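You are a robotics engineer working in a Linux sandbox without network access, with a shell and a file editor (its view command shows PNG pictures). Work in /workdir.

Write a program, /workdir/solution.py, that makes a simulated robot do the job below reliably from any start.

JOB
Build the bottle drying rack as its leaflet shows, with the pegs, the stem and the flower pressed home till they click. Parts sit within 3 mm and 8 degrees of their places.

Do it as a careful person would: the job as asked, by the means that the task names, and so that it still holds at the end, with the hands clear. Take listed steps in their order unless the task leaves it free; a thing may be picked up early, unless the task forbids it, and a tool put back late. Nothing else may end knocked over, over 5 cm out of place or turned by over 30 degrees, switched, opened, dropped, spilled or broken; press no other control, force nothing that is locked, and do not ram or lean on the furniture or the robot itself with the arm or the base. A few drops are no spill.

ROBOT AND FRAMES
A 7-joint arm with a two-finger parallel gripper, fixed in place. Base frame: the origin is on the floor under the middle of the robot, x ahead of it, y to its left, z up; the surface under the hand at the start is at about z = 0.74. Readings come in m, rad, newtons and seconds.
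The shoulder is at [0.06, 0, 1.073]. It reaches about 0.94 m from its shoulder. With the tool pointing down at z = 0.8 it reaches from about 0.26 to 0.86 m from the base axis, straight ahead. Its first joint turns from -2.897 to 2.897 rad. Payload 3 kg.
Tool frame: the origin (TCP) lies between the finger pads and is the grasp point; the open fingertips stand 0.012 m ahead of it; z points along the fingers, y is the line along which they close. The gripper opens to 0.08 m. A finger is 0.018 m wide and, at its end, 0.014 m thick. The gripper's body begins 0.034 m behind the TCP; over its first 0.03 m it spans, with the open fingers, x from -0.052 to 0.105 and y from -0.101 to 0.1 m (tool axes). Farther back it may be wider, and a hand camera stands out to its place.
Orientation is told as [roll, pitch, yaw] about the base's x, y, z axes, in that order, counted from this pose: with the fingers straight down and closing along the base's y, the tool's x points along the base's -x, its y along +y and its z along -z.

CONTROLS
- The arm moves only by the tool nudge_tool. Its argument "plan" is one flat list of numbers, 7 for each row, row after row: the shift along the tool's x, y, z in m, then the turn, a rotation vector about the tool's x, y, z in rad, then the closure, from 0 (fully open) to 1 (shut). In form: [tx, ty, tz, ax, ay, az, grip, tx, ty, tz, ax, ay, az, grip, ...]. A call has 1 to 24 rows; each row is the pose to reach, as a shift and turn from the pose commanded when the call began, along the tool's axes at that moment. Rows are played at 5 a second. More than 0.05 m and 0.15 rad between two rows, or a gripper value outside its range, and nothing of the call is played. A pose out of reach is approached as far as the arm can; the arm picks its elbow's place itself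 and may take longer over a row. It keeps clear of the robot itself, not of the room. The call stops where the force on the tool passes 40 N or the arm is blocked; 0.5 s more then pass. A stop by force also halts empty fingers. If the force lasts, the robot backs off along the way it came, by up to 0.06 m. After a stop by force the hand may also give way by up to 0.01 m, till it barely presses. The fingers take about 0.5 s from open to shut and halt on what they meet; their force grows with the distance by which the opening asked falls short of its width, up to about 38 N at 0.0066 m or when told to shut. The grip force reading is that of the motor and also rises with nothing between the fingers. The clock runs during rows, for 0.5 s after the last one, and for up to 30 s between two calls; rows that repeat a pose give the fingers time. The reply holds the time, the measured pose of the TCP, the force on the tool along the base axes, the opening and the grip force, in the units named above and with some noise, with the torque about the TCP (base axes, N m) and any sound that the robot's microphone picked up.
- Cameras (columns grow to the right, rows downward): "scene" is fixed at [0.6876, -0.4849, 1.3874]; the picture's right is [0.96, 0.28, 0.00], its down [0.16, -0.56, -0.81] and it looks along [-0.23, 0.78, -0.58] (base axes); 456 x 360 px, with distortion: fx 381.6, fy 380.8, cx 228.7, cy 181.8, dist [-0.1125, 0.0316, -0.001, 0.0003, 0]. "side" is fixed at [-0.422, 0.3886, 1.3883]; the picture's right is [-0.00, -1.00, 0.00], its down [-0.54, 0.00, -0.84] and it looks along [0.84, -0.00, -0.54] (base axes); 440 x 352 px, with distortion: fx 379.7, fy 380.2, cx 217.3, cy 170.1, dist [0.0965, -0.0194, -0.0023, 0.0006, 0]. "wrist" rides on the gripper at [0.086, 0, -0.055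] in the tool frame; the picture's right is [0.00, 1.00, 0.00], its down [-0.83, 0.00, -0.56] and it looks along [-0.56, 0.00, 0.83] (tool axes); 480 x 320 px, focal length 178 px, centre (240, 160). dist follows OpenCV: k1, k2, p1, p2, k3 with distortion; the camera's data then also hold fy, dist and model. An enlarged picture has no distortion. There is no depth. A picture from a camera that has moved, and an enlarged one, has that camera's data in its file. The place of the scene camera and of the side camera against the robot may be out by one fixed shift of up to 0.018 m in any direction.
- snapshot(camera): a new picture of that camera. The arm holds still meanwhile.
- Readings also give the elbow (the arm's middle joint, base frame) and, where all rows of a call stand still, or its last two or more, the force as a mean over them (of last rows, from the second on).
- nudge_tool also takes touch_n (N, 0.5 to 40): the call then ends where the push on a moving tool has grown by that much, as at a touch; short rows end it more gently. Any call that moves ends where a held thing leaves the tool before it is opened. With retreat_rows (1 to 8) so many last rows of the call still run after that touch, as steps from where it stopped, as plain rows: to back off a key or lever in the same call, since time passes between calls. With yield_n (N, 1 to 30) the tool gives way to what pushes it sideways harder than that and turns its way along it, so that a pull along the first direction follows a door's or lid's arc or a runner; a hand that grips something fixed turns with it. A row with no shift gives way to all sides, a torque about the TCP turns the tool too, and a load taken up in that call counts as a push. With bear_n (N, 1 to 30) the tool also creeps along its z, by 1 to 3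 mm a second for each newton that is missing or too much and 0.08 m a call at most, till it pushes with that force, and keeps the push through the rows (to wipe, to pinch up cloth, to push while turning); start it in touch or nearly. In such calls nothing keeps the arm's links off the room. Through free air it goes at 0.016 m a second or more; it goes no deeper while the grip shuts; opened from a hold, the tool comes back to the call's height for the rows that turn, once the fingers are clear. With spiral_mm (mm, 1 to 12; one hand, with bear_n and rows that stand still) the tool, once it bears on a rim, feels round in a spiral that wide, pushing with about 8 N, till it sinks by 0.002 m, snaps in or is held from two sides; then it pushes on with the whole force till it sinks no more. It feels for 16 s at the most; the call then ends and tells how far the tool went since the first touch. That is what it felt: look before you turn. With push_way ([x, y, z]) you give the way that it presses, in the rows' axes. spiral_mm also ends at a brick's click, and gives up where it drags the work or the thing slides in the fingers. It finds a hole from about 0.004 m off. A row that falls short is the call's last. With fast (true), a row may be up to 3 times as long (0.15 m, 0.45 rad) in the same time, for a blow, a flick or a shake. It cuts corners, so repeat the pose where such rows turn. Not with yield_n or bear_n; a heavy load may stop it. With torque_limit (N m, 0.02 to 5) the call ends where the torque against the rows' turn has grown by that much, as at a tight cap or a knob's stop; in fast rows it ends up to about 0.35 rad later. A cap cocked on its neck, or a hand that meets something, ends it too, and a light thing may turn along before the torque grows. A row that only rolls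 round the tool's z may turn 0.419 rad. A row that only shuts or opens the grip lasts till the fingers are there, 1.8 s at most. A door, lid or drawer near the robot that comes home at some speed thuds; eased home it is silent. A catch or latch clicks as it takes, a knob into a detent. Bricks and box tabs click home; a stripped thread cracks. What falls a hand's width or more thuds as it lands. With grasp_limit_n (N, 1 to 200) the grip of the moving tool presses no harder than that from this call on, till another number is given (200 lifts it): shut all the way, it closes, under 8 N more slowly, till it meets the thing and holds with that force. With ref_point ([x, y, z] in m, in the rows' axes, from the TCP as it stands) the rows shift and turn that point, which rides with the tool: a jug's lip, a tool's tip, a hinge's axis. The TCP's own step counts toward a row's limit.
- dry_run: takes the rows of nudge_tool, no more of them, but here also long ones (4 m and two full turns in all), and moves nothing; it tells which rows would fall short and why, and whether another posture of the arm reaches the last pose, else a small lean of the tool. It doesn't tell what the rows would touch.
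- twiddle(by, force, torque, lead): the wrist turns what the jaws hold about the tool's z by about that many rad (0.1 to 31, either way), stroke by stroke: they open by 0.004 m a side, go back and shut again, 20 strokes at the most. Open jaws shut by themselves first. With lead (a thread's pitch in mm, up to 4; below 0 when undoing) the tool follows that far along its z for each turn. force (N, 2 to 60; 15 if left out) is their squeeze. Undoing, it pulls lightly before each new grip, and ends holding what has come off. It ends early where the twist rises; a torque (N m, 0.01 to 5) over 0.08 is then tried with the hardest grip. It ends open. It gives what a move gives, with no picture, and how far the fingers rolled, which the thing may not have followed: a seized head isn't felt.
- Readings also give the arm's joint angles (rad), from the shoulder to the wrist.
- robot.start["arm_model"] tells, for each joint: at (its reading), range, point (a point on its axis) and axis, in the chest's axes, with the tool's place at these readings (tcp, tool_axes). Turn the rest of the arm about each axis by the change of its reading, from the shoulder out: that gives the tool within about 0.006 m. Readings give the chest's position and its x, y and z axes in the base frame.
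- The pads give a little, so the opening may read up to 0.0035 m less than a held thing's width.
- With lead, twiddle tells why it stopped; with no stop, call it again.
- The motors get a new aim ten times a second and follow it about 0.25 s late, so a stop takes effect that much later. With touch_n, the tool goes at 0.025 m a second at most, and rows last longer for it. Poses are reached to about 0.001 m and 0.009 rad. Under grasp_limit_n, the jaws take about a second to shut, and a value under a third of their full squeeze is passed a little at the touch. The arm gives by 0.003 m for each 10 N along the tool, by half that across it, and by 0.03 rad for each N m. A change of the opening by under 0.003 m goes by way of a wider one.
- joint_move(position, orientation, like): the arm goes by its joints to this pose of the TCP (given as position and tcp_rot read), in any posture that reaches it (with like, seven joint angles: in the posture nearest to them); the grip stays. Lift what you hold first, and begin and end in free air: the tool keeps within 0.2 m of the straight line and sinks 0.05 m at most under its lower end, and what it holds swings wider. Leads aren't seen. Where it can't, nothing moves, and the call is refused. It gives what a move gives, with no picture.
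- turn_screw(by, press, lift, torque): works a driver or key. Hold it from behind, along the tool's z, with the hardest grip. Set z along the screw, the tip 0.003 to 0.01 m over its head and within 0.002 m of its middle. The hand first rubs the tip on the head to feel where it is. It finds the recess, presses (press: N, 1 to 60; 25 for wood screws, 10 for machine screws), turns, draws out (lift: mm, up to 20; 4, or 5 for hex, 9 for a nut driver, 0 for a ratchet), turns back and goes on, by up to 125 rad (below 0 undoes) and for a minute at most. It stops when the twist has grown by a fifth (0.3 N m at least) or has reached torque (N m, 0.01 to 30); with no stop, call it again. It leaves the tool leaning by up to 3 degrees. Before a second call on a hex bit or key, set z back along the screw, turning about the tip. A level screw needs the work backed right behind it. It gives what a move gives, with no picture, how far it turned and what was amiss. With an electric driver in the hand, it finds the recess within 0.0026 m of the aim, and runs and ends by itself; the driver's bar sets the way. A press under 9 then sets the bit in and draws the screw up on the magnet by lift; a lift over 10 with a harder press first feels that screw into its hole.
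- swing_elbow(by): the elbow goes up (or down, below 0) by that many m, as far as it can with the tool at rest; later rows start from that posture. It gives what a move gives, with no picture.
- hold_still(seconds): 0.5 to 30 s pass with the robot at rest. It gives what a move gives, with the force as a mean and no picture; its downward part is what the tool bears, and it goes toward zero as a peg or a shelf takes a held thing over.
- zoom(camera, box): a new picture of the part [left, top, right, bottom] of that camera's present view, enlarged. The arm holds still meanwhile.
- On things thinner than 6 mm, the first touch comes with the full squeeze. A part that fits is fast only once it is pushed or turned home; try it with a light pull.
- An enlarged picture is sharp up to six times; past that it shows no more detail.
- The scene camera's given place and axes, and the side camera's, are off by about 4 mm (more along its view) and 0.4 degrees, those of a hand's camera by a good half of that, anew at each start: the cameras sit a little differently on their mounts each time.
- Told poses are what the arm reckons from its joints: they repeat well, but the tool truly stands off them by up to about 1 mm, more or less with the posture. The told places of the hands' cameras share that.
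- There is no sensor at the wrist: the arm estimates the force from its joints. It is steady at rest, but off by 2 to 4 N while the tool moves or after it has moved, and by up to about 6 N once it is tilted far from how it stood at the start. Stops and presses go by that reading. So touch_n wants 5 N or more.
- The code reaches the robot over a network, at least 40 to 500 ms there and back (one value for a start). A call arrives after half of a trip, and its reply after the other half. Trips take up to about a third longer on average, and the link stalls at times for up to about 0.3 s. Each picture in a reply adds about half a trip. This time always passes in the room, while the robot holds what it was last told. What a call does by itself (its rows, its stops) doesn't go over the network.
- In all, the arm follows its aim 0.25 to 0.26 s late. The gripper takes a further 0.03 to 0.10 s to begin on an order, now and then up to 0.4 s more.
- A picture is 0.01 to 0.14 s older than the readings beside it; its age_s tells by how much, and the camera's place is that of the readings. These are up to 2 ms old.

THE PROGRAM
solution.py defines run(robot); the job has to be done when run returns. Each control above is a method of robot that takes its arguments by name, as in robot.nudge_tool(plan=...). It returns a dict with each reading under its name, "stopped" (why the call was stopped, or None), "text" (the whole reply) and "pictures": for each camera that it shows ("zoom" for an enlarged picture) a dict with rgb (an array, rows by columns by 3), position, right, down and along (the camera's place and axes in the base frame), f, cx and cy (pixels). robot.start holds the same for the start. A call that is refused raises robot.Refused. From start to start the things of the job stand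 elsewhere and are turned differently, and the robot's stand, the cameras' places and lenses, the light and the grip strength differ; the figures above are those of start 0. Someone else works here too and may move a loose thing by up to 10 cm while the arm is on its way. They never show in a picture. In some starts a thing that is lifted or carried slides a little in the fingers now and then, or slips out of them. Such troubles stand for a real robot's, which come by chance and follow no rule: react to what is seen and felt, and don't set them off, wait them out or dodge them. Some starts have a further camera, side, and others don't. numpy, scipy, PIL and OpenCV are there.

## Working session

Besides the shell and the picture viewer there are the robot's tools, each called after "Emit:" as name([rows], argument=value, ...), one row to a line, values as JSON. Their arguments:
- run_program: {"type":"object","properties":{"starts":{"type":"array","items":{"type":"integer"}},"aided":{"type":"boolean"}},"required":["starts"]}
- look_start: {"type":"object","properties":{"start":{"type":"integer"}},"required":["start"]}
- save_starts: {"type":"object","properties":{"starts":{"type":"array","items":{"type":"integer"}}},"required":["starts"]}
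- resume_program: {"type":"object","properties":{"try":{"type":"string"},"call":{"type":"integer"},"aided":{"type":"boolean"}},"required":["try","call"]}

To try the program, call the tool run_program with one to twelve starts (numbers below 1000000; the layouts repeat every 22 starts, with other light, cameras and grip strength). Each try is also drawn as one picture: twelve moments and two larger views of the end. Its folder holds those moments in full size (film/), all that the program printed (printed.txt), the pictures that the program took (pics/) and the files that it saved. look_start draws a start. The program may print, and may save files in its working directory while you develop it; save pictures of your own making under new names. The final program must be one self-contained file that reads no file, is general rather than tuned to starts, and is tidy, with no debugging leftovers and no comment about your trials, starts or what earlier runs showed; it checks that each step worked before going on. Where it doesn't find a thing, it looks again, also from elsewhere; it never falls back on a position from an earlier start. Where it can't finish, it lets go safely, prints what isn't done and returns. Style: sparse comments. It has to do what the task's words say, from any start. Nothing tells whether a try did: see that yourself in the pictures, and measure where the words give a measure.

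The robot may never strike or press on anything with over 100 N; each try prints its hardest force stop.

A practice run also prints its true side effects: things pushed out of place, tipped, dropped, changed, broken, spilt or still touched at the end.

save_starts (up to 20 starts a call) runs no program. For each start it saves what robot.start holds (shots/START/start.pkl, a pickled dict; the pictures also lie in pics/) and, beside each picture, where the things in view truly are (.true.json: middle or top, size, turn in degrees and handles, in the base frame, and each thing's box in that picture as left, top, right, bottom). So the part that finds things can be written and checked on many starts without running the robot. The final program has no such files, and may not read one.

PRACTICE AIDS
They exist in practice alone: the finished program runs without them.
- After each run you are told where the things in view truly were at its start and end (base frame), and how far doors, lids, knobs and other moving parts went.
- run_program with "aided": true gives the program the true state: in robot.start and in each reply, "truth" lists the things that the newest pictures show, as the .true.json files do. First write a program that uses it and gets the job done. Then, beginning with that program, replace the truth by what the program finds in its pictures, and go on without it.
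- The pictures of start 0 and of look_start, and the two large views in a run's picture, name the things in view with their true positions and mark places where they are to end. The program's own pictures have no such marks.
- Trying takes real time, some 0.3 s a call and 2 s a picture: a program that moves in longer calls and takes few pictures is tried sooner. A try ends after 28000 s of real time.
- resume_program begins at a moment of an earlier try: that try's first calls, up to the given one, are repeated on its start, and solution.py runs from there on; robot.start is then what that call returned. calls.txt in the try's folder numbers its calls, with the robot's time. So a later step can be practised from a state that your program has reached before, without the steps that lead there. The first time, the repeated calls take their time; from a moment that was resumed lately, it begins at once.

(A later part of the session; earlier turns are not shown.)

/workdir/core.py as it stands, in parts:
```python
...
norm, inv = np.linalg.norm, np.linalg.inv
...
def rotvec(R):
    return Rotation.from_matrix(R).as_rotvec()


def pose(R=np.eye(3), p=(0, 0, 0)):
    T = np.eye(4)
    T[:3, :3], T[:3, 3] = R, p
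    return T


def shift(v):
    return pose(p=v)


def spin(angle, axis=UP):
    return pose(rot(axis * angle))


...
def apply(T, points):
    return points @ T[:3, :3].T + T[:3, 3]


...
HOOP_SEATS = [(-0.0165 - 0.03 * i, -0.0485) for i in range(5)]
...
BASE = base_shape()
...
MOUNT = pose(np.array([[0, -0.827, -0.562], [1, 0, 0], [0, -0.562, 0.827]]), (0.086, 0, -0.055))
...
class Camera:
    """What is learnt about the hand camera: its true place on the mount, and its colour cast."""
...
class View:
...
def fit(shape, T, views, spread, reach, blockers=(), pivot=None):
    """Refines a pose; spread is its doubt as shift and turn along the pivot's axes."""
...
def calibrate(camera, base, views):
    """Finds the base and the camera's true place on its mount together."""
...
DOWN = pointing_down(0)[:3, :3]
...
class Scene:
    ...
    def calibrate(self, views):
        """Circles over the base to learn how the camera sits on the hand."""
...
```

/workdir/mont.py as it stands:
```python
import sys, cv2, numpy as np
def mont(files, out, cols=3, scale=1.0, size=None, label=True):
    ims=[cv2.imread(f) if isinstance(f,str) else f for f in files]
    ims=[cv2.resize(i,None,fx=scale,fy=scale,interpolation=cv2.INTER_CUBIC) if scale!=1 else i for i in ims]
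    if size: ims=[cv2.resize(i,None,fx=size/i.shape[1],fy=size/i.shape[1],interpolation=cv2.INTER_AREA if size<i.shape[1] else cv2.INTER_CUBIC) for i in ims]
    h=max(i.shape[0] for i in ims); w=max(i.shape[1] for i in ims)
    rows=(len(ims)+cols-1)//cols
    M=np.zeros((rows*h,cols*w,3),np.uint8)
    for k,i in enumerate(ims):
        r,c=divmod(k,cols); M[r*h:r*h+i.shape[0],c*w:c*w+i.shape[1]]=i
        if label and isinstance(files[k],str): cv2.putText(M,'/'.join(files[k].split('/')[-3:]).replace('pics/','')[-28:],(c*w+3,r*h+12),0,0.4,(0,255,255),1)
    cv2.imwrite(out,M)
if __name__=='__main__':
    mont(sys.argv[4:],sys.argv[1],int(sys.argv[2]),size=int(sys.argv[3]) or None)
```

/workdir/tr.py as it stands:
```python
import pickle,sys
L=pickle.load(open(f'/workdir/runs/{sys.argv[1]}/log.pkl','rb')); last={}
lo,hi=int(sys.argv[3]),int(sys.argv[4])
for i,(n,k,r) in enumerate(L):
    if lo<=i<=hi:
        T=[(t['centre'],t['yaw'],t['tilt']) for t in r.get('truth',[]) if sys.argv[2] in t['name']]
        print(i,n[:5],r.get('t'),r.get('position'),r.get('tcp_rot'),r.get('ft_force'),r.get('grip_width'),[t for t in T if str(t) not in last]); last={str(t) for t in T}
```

View /workdir/v/a.png

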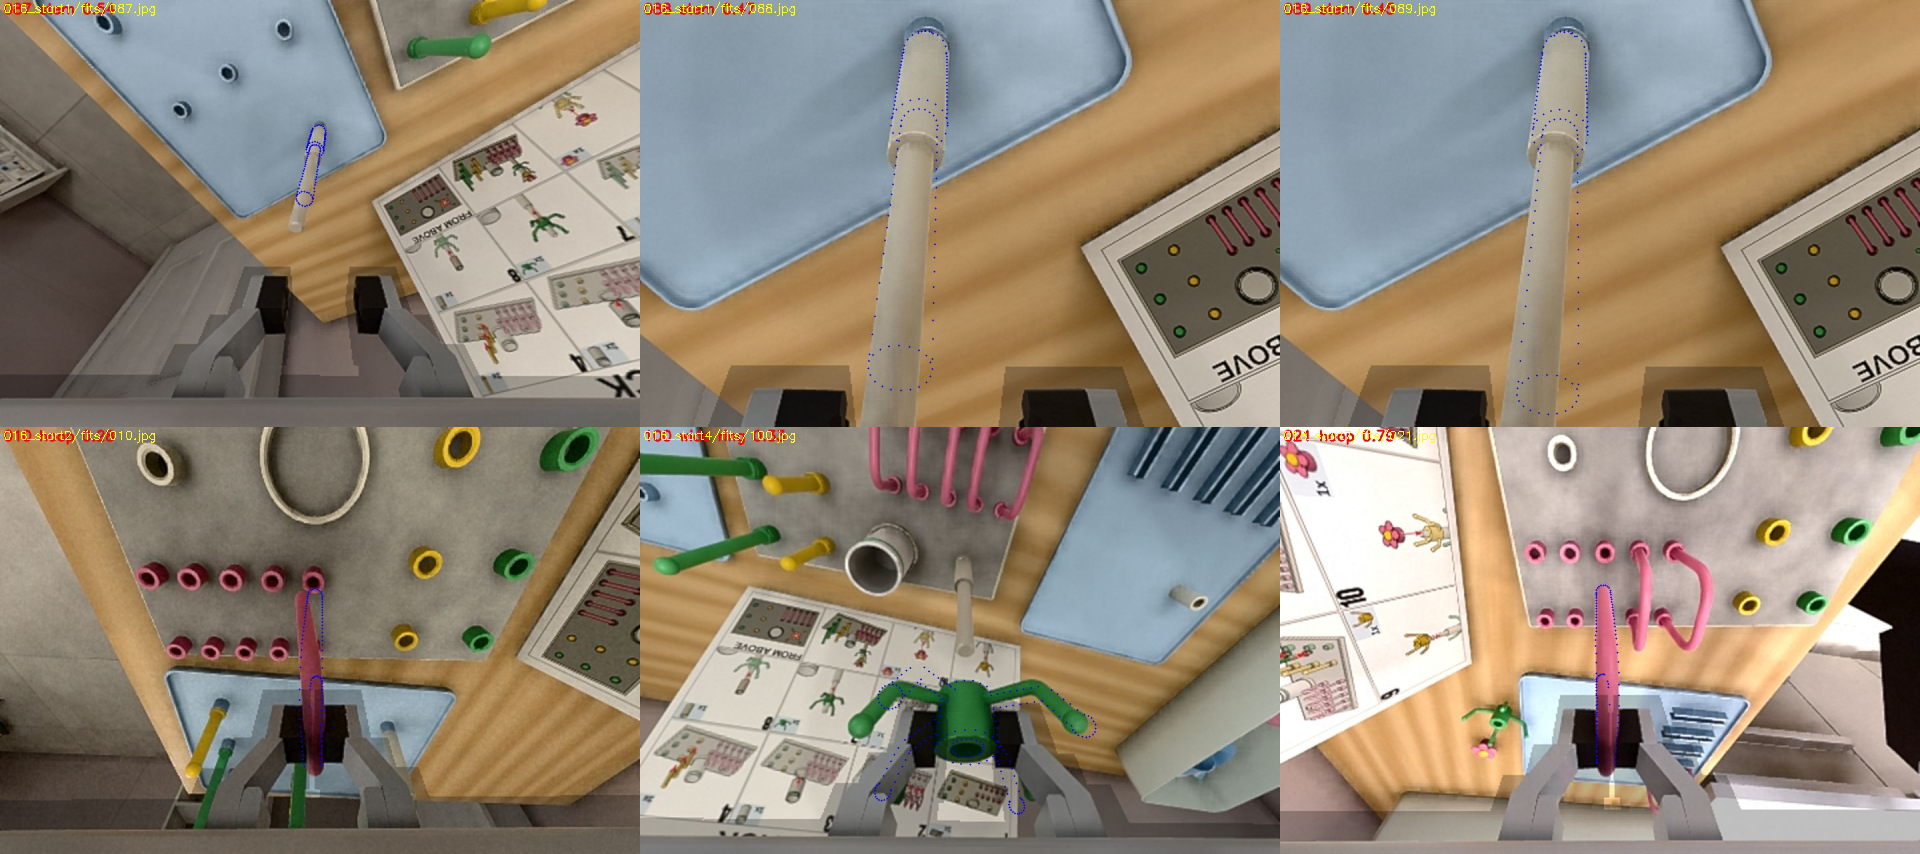

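```bash
cd /workdir && cat >> dv.py <<'E'
def TT(r): return pose(Rotation.from_euler('xyz',r['tcp_rot']).as_matrix()@DOWN,r['position'])
def load(run): return pickle.load(open(f'runs/{run}/log.pkl','rb'))
def logviews(L,cam,only=None):
    out={}; last=L[0][2]
    for i,(n,k,r) in enumerate(L):
        if 'position' in r: last=r
        if n in('snapshot','zoom') and k['camera']=='wrist' and (only is None or i in only):
            out[i]=View(cam,list(r['pictures'].values())[0],TT(last),last['grip_width'])
    return out
def tbase(L):
    b=[t for t in L[0][2]['truth'] if 'base' in t['name']][0]; return shift(np.r_[b['centre'][:2],.74])@spin(np.radians(b['yaw']))
def six(T): return np.r_[T[:3,3]*1e3,rotvec(T[:3,:3])*1e3].round(1)
E
cat > t_cal.py <<'E'
from dv import *
import sys
for run in sys.argv[1:]:
    L=load(run); cam=Camera(); V=logviews(L,cam,range(41)); B0=tbase(L)
    zs=[i for i in V if L[i][0]=='zoom'][:6]; sv=[i for i in V if i<zs[0]][-9:]
    print(run,zs,sv)
    for name,ids in(('close+far',zs+sv[5:]),('close',zs),('spin',zs[:4]),('all',zs+sv)):
        cam.mount=np.eye(4); B,q=calibrate(cam,B0,[V[i] for i in ids])
        M=MOUNT@cam.mount@inv(MOUNT)
        print('  %-10s q %.2f'%(name,q),'mount(cam)',six(cam.mount),'in tool at TCP',six(M),'base',six(inv(B0)@B))
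        if name=='close+far':
            for i in zs+sv[1:4]+sv[6:8]:
                T,q=fit(BASE,B,[V[i]],[.003,.003,.003,.01,.01,.01],.002); print('      ',i,'%.2f'%q,six(shift(-B[:3,3])@T@inv(B)@shift(B[:3,3])),L[i-1][2]['joint angles'])
E
python3 t_cal.py 016_start7 016_start4; python3 tr.py 016_start4 hoop 50 135 | grep -v '\[\]$' | cut -c1-220
```

```text
016_start7 [27, 29, 31, 33, 36, 38] [7, 9, 11, 13, 15, 17, 19, 21, 23]
  close+far  q 0.80 mount(cam) [-2.4  0.4 -0.1  1.8 -1.2  4.3] in tool at TCP [-0.2 -2.7 -0.1 -1.4  1.8  4.2] base [  0.8  -0.4  -0.1  -1.7  -0.6 -10.9]
       27 0.86 [-0.1  0.  -0.2  2.   1.7  0.7] [0.923, 0.269, -0.173, 2.046, 0.063, 0.833, 1.597]
       29 0.86 [ 0.   0.1  0.1  0.7 -0.7 -0.4] [0.728, 0.265, 0.031, 2.047, -0.016, 0.831, 0.075]
       31 0.88 [ 0.1 -0.1  0.1 -2.2 -1.6 -0.1] [0.529, 0.272, 0.236, 2.047, -0.086, 0.833, -1.447]
       33 0.83 [ 0.1 -0.1  0.2  1.2 -2.4 -0.4] [0.375, 0.288, 0.4, 2.046, -0.154, 0.838, -2.974]
       36 0.88 [ 0.   0.  -0.1  2.1  1.6  0.1] [0.756, 0.518, -0.007, 1.503, 0.026, 1.618, 0.051]
       38 0.85 [ 0.   0.1 -0.1 -0.  -1.2 -0.3] [0.766, 0.133, -0.007, 2.182, -0.023, 0.625, 0.084]
       9 0.60 [-0.3 -0.3  1.   2.6  3.2  0.2] [0.705, -0.243, -0.326, 2.162, -0.066, 1.407, 0.108]
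       11 0.59 [-1.  -0.2  0.8 -3.6  3.1  2.2] [0.93, -0.192, -0.143, 2.124, -0.012, 1.408, 0.103]
       13 0.62 [-1.   0.1  0.8 -1.4  3.2 -0.7] [1.1, -0.133, 0.08, 2.058, 0.028, 1.415, 0.094]
       19 0.73 [-0.1 -0.   1.4  2.   0.7  0.7] [0.935, 0.599, 0.024, 1.098, 0.003, 1.642, 0.065]
       21 0.71 [ 0.2 -0.8  1.3  0.   0.3 -0.9] [0.661, 0.532, -0.173, 1.211, 0.091, 1.604, -0.007]
  close      q 0.86 mount(cam) [-2.3  0.5 -0.1  2.1 -1.4  3.3] in tool at TCP [-0.3 -2.6 -0.2 -0.7  2.1  3.6] base [  0.8  -0.3  -0.   -1.3  -0.7 -10.1]
  spin       q 0.86 mount(cam) [-2.5  0.5 -0.1  1.7  0.3  0.3] in tool at TCP [-0.2 -2.5 -0.2 -0.4  1.7  0. ] base [ 0.8 -0.3  0.  -1.1 -0.5 -6.5]
  all        q 0.74 mount(cam) [-2.3  0.4 -0.1  1.7 -1.7  4.4] in tool at TCP [-0.2 -2.6 -0.1 -1.1  1.7  4.6] base [  0.8  -0.4  -0.1  -2.   -0.5 -11.2]
016_start4 [27, 29, 31, 33, 36, 38] [7, 9, 11, 13, 15, 17, 19, 21, 23]
  close+far  q 0.82 mount(cam) [-3.3 -3.3 -1.3 -5.   3.2 -6.9] in tool at TCP [ 3.2 -2.7  0.3  1.2 -5.  -7.5] base [ 3.8  1.  -2.2  1.  -1.8  6.6]
       27 0.86 [ 0.1 -0.1 -0.4 -0.2 -1.4  0.6] [-0.075, -0.017, -0.271, 2.435, -0.007, 0.723, 1.541]
       29 0.86 [-0.2 -0.1 -0.1  2.7  2.2 -1.2] [-0.07, -0.016, -0.278, 2.435, -0.002, 0.724, -0.044]
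       31 0.85 [-0.2  0.  -0.3  1.4  4.2  2.8] [-0.061, -0.017, -0.284, 2.438, -0.005, 0.719, -1.607]
       33 0.86 [-0.1  0.2 -0.3 -2.   1.4 -1.4] [-0.052, -0.017, -0.293, 2.438, -0.003, 0.721, -3.182]
       36 0.86 [ 0.1 -0.2  0.8  2.4  0.1  0.2] [0.093, 0.215, -0.456, 1.991, 0.061, 1.461, -0.089]
       38 0.87 [-0.1  0.3  0.4  2.1  3.8  2. ] [0.089, -0.18, -0.447, 2.546, -0.122, 0.562, 0.044]
       9 0.67 [0.1 1.8 2.  1.9 2.  4.1] [-0.176, -0.223, -0.546, 2.119, -0.12, 1.415, 0.019]
       11 0.66 [0.1 1.3 2.8 1.1 4.6 1.2] [0.009, -0.236, -0.321, 2.157, -0.08, 1.412, 0.031]
       13 0.68 [ 0.   1.2 -0.   0.2  1.6  0.1] [0.244, -0.237, -0.143, 2.169, -0.03, 1.405, 0.038]
       19 0.77 [-0.1 -0.5  0.   2.9 -2.2 -0.6] [0.002, 0.501, -0.173, 1.264, 0.075, 1.583, -0.052]
       21 0.74 [-0.6 -0.3  0.7  1.7 -1.5 -0.7] [-0.281, 0.55, -0.374, 1.218, 0.168, 1.606, -0.136]
  close      q 0.85 mount(cam) [-3.  -2.8 -1.3 -3.2  2.7 -9.9] in tool at TCP [ 2.8 -2.3  0.2  3.3 -3.2 -9.7] base [ 3.8  1.  -2.2 -0.  -2.   9.2]
  spin       q 0.85 mount(cam) [-2.3 -1.7 -3.4 -4.3 -1.8 -2.4] in tool at TCP [ 3.1 -2.4 -2.2  2.8 -4.3 -1. ] base [ 3.7  0.9 -0.   0.4 -1.4 -0.1]
  all        q 0.76 mount(cam) [-2.5 -3.3 -1.5 -5.1  0.  -6.1] in tool at TCP [ 3.2 -2.2  0.2  3.4 -5.1 -5.1] base [ 3.7  1.  -2.2  0.9 -1.9  4.6]
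50 nudge 100.1 [0.4605, -0.1506, 0.8558] [-0.038, -0.007, 0.051] [1.9, 0.4, -0.4] 0.0065 [([0.371, 0.285, 0.782], -90.0, 3), ([0.371, 0.24, 0.782], -90.0, 3), ([0.371, 0.195, 0.782], -90.0, 3), ([0.371, 0.15, 0.782], -90
51 zoom None None None None None [([0.458, -0.151, 0.824], -87.0, 1)]
52 nudge 101.2 [0.4613, -0.1504, 0.8481] [-0.038, -0.007, 0.06] [1.4, -0.1, -1.1] 0.0065 [([0.459, -0.15, 0.816], -87.0, 1)]
53 nudge 103.8 [0.4612, -0.15, 0.8295] [-0.038, -0.007, 0.06] [0.6, -0.1, 1.0] 0.0065 [([0.459, -0.15, 0.798], -87.0, 0)]
54 nudge 104.7 [0.4613, -0.15, 0.8284] [-0.038, -0.005, 0.059] [1.4, 1.4, 0.6] 0.0175 [([0.459, -0.15, 0.797], -87.0, 1)]
63 nudge 116.9 [0.372, 0.1456, 0.8132] [0.053, 0.01, -0.002] [0.6, 1.7, -1.2] 0.0065 [([0.371, 0.284, 0.782], -90.0, 3), ([0.371, 0.239, 0.782], -90.0, 3), ([0.371, 0.194, 0.782], -90.0, 3), ([0.371, 0.149, 0.782], -90.0
64 nudge 118.3 [0.3717, 0.1453, 0.8436] [0.053, 0.01, 0.0] [2.3, 1.1, -1.5] 0.0065 [([0.371, 0.285, 0.782], -90.0, 3), ([0.371, 0.24, 0.782], -90.0, 3), ([0.371, 0.195, 0.782], -90.0, 3), ([0.37, 0.148, 0.813], -90.0, 5)
65 nudge 119.3 [0.3724, 0.1452, 0.8831] [0.053, 0.01, 0.0] [1.0, 0.4, -2.1] 0.0065 [([0.371, 0.148, 0.852], -90.0, 5)]
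66 nudge 122.9 [0.4582, -0.1224, 0.883] [-0.004, 0.005, 0.077] [-0.3, 2.9, -0.9] 0.0065 [([0.457, -0.121, 0.852], -86.0, 2)]
68 nudge 124.3 [0.4566, -0.1204, 0.8546] [-0.04, 0.0, 0.054] [1.6, 0.1, -0.9] 0.0065 [([0.456, -0.12, 0.823], -87.0, 1)]
69 zoom None None None None None [([0.456, -0.12, 0.824], -87.0, 1)]
70 nudge 125.3 [0.4568, -0.1205, 0.847] [-0.04, 0.0, 0.063] [1.8, 0.7, -0.5] 0.0065 [([0.456, -0.12, 0.816], -86.0, 1)]
71 nudge 127.9 [0.4577, -0.1204, 0.8288] [-0.04, 0.003, 0.062] [0.9, 2.0, 3.1] 0.0065 [([0.456, -0.12, 0.798], -86.0, 1)]
72 nudge 128.9 [0.4579, -0.1205, 0.8278] [-0.04, 0.003, 0.062] [0.9, 0.1, -1.0] 0.0184 [([0.457, -0.12, 0.797], -86.0, 1)]
81 nudge 141.2 [0.3719, 0.1909, 0.8138] [0.059, -0.012, -0.004] [2.5, 0.2, -0.1] 0.0065 [([0.371, 0.194, 0.782], -90.0, 5)]
82 nudge 142.6 [0.3716, 0.1909, 0.8434] [0.059, -0.012, -0.004] [0.6, 0.8, -2.3] 0.0065 [([0.371, 0.194, 0.812], -90.0, 5)]
83 nudge 143.6 [0.3717, 0.191, 0.8833] [0.059, -0.012, -0.004] [0.9, 0.5, -1.2] 0.0065 [([0.371, 0.194, 0.852], -90.0, 5)]
84 nudge 147.3 [0.4559, -0.0923, 0.8839] [0.002, 0.003, 0.071] [0.7, 1.3, -1.5] 0.0065 [([0.454, -0.091, 0.852], -86.0, 2)]
86 nudge 148.6 [0.4558, -0.0903, 0.8557] [-0.026, 0.0, 0.065] [1.6, 0.7, 0.1] 0.0065 [([0.454, -0.09, 0.824], -86.0, 1)]
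87 zoom None None None None None [([0.455, -0.09, 0.824], -86.0, 1)]
88 nudge 149.7 [0.4558, -0.0905, 0.8477] [-0.033, -0.009, 0.064] [1.0, 1.4, 0.3] 0.0065 [([0.455, -0.091, 0.816], -86.0, 0)]
89 nudge 152.6 [0.4556, -0.09, 0.8289] [-0.033, -0.009, 0.064] [-0.2, 2.0, -0.4] 0.0065 [([0.455, -0.09, 0.798], -86.0, 0)]
90 nudge 153.5 [0.4556, -0.09, 0.8289] [-0.033, -0.009, 0.064] [1.1, 1.6, -0.6] 0.0186 [([0.455, -0.091, 0.797], -86.0, 1)]
99 nudge 166.6 [0.3738, 0.2359, 0.8141] [0.059, 0.033, -0.002] [0.8, 2.2, -0.5] 0.0065 [([0.371, 0.284, 0.782], -90.0, 3), ([0.371, 0.239, 0.782], -90.0, 5)]
100 nudge 168.0 [0.3738, 0.2355, 0.8432] [0.057, 0.033, -0.002] [1.3, 0.7, -2.4] 0.0065 [([0.371, 0.238, 0.812], -90.0, 5)]
101 nudge 169.0 [0.3731, 0.2351, 0.8841] [0.058, 0.03, 0.0] [2.3, 1.4, -1.7] 0.0065 [([0.37, 0.238, 0.852], -90.0, 5)]
102 nudge 172.8 [0.4532, -0.0627, 0.8843] [-0.002, 0.002, 0.075] [-0.1, 1.7, -2.1] 0.0065 [([0.451, -0.062, 0.853], -86.0, 2)]
104 nudge 174.1 [0.4534, -0.0604, 0.8556] [-0.026, -0.005, 0.061] [1.3, -0.7, 0.1] 0.0065 [([0.452, -0.06, 0.824], -86.0, 2)]
106 nudge 175.1 [0.4535, -0.0605, 0.8472] [-0.033, 0.002, 0.061] [1.4, 0.6, -0.7] 0.0065 [([0.451, -0.061, 0.815], -86.0, 2)]
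107 nudge 177.7 [0.4539, -0.06, 0.8299] [-0.033, 0.005, 0.061] [1.4, 1.1, 3.7] 0.0065 [([0.452, -0.06, 0.798], -86.0, 1)]
108 nudge 179.1 [0.4538, -0.06, 0.83] [-0.033, 0.004, 0.061] [1.4, 1.7, -1.4] 0.0186 [([0.452, -0.058, 0.797], -86.0, 4)]
109 nudge 180.4 [0.4539, -0.0596, 0.8736] [-0.033, 0.002, 0.061] [1.8, 1.5, -0.9] 0.0186 [([0.452, -0.056, 0.797], -86.0, 8)]
117 nudge 191.6 [0.3729, 0.2809, 0.8155] [0.057, 0.021, 0.021] [0.6, 1.3, -0.1] 0.0067 [([0.371, 0.284, 0.782], -90.0, 5)]
118 nudge 193.0 [0.3728, 0.2802, 0.8457] [0.058, 0.021, 0.028] [1.7, -0.1, -2.2] 0.0067 [([0.371, 0.283, 0.812], -89.0, 4)]
119 nudge 194.0 [0.3727, 0.2807, 0.8832] [0.058, 0.021, 0.028] [1.4, 0.3, -1.9] 0.0067 [([0.371, 0.283, 0.85], -89.0, 4)]
120 nudge 197.8 [0.4507, -0.0316, 0.8832] [-0.004, 0.0, 0.064] [1.7, 1.6, -1.2] 0.0067 [([0.45, -0.031, 0.85], -86.0, 1)]
122 nudge 199.1 [0.4514, -0.0307, 0.8551] [-0.021, -0.007, 0.054] [1.4, 2.2, -0.5] 0.0067 [([0.451, -0.031, 0.822], -87.0, 2)]
124 nudge 200.2 [0.4512, -0.031, 0.8478] [-0.019, -0.007, 0.054] [1.1, 0.2, -1.9] 0.0067 [([0.451, -0.031, 0.814], -87.0, 2)]
125 nudge 201.5 [0.4511, -0.0308, 0.8451] [-0.019, -0.007, 0.054] [1.7, 0.9, 0.9] 0.0067 [([0.45, -0.031, 0.812], -87.0, 2)]
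126 nudge 202.6 [0.451, -0.031, 0.8531] [-0.019, -0.007, 0.054] [1.5, -0.2, -2.7] 0.0067 [([0.45, -0.031, 0.82], -87.0, 2)]
128 nudge 203.7 [0.4504, -0.0307, 0.847] [-0.024, -0.012, 0.061] [1.5, 0.8, -1.0] 0.0067 [([0.45, -0.031, 0.814], -87.0, 2)]
129 nudge 206.3 [0.4518, -0.0302, 0.8307] [-0.023, -0.01, 0.06] [1.1, 0.4, 5.4] 0.0067 [([0.45, -0.03, 0.797], -86.0, 0), ([0.452, -0.056, 0.797], -86.0, 7)]
130 nudge 207.7 [0.4518, -0.0302, 0.8308] [-0.023, -0.01, 0.06] [1.1, -0.2, -1.0] 0.0178 [([0.45, -0.029, 0.797], -86.0, 2), ([0.453, -0.064, 0.797], -86.0, 8)]
```

```bash
cd /workdir && cat > t_hoop.py <<'E'
from dv import *
import sys
for run in sys.argv[1:]:
    L=load(run); B=tbase(L); last={}
    print(run,[ (t['centre'],t['yaw']) for t in L[0][2]['truth'] if 'base' in t['name']])
    for i,(n,k,r) in enumerate(L):
        for t in r.get('truth',[]):
            if 'hoop' in t['name'] and 0.79<t['centre'][2]<0.7995:
                q=apply(inv(B),np.array(t['centre']))
                if abs(q[1]+.0485)<.01:
                    j=int(round((-q[0]-.0165)/.03)); e=(q[:2]-HOOP_SEATS[j])*1e3; key=(round(e[0]),t['tilt'])
                    if last.get(j)!=key: print('  ',i,'seat',j,e.round(1),'tilt',t['tilt'],t['foot_top_z'],t['size'],r.get('grip_width')); last[j]=key
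E
python3 t_hoop.py 016_start1 016_start4 016_start7; python3 - <<'E'
import os; os.chdir('/workdir')
import sys; sys.path.insert(0,'.')
from dv import *
L=load('016_start4'); V=logviews(L,Camera(),range(100,150)); print(list(V))
mont([np.uint8(V[i].rgb[...,::-1]) for i in V if i in(105,121,123,127,141,143,142,144,140)],'v/a.png',3,size=640)
E
```

```text
016_start1 [([0.547, -0.004, 0.756], -94.0)]
   53 seat 0 [1.8 0.4] tilt 1 [0.759, 0.837] [0.008, 0.076, 0.077] 0.0067
   71 seat 1 [1.8 0.3] tilt 0 [0.759, 0.836] [0.008, 0.076, 0.077] 0.0067
   89 seat 2 [1.7 0.2] tilt 0 [0.759, 0.836] [0.008, 0.076, 0.077] 0.0067
   107 seat 3 [1.6 0.1] tilt 1 [0.759, 0.836] [0.008, 0.076, 0.077] 0.0067
   125 seat 4 [ 1.6 -0. ] tilt 1 [0.759, 0.837] [0.008, 0.076, 0.077] 0.0067
   161 seat 4 [ 1.6 -0. ] tilt 2 [0.759, 0.836] [0.008, 0.076, 0.077] 0.0116
   161 seat 3 [1.6 0.1] tilt 2 [0.759, 0.836] [0.008, 0.076, 0.077] 0.0116
   161 seat 2 [1.7 0.2] tilt 1 [0.759, 0.836] [0.008, 0.076, 0.077] 0.0116
   161 seat 1 [1.8 0.3] tilt 1 [0.759, 0.836] [0.008, 0.076, 0.077] 0.0116
016_start4 [([0.508, -0.161, 0.756], -86.0)]
   53 seat 0 [2.1 0.4] tilt 0 [0.759, 0.836] [0.008, 0.076, 0.077] 0.0065
   54 seat 0 [2.1 0.4] tilt 1 [0.759, 0.836] [0.008, 0.076, 0.077] 0.0175
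   71 seat 1 [ 2.  -0.5] tilt 1 [0.759, 0.836] [0.008, 0.076, 0.077] 0.0065
   89 seat 2 [2.  0.6] tilt 0 [0.759, 0.836] [0.008, 0.076, 0.077] 0.0065
   90 seat 2 [3.  0.5] tilt 1 [0.759, 0.836] [0.008, 0.076, 0.077] 0.0186
   107 seat 3 [ 1.8 -0.3] tilt 1 [0.759, 0.838] [0.008, 0.076, 0.077] 0.0065
   108 seat 3 [-0.2 -0.2] tilt 4 [0.759, 0.836] [0.008, 0.076, 0.077] 0.0186
   109 seat 3 [-2.2 -0. ] tilt 8 [0.758, 0.836] [0.008, 0.076, 0.077] 0.0186
   129 seat 4 [ 1.8 -0.2] tilt 0 [0.759, 0.836] [0.008, 0.076, 0.077] 0.0067
   129 seat 3 [-2.2 -0. ] tilt 7 [0.758, 0.836] [0.008, 0.076, 0.077] 0.0067
   130 seat 4 [ 0.8 -0.2] tilt 2 [0.759, 0.836] [0.008, 0.076, 0.077] 0.0178
   130 seat 3 [5.9 0.4] tilt 8 [0.758, 0.836] [0.008, 0.076, 0.077] 0.0178
   188 seat 4 [ 0.8 -0.2] tilt 3 [0.759, 0.836] [0.008, 0.076, 0.077] 0.0116
   188 seat 1 [3.  0.4] tilt 1 [0.759, 0.836] [0.008, 0.076, 0.077] 0.0116
016_start7 [([0.49, 0.403, 0.756], -125.0)]
   53 seat 0 [1.5 0.2] tilt 0 [0.759, 0.836] [0.008, 0.076, 0.077] 0.0066
   54 seat 0 [-1.3  0.7] tilt 4 [0.759, 0.836] [0.008, 0.076, 0.077] 0.0177
   55 seat 0 [-2.7  0.9] tilt 8 [0.758, 0.836] [0.008, 0.076, 0.077] 0.0177
   73 seat 1 [1.5 1.1] tilt 0 [0.759, 0.836] [0.008, 0.076, 0.077] 0.0066
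   74 seat 1 [-0.7  0.8] tilt 3 [0.759, 0.836] [0.008, 0.076, 0.077] 0.0177
   74 seat 0 [5.9 0.8] tilt 8 [0.758, 0.836] [0.008, 0.076, 0.077] 0.0177
   93 seat 2 [2.1 1.3] tilt 0 [0.759, 0.837] [0.008, 0.076, 0.077] 0.0066
   94 seat 2 [-0.9  0.4] tilt 4 [0.759, 0.836] [0.008, 0.076, 0.077] 0.0177
   94 seat 1 [5.7 0.4] tilt 8 [0.758, 0.836] [0.008, 0.076, 0.077] 0.0177
   95 seat 2 [-2.3  0.6] tilt 8 [0.758, 0.836] [0.008, 0.076, 0.077] 0.0177
   113 seat 3 [1.3 1.7] tilt 0 [0.759, 0.836] [0.008, 0.076, 0.077] 0.0066
   114 seat 3 [0.5 1.1] tilt 1 [0.759, 0.836] [0.008, 0.076, 0.077] 0.0177
   114 seat 2 [5.7 1.4] tilt 8 [0.758, 0.836] [0.008, 0.076, 0.077] 0.0177
   133 seat 4 [1.1 1.3] tilt 0 [0.759, 0.837] [0.008, 0.076, 0.077] 0.0066
[103, 105, 112, 114, 121, 123, 127, 135, 137, 145, 147]
```

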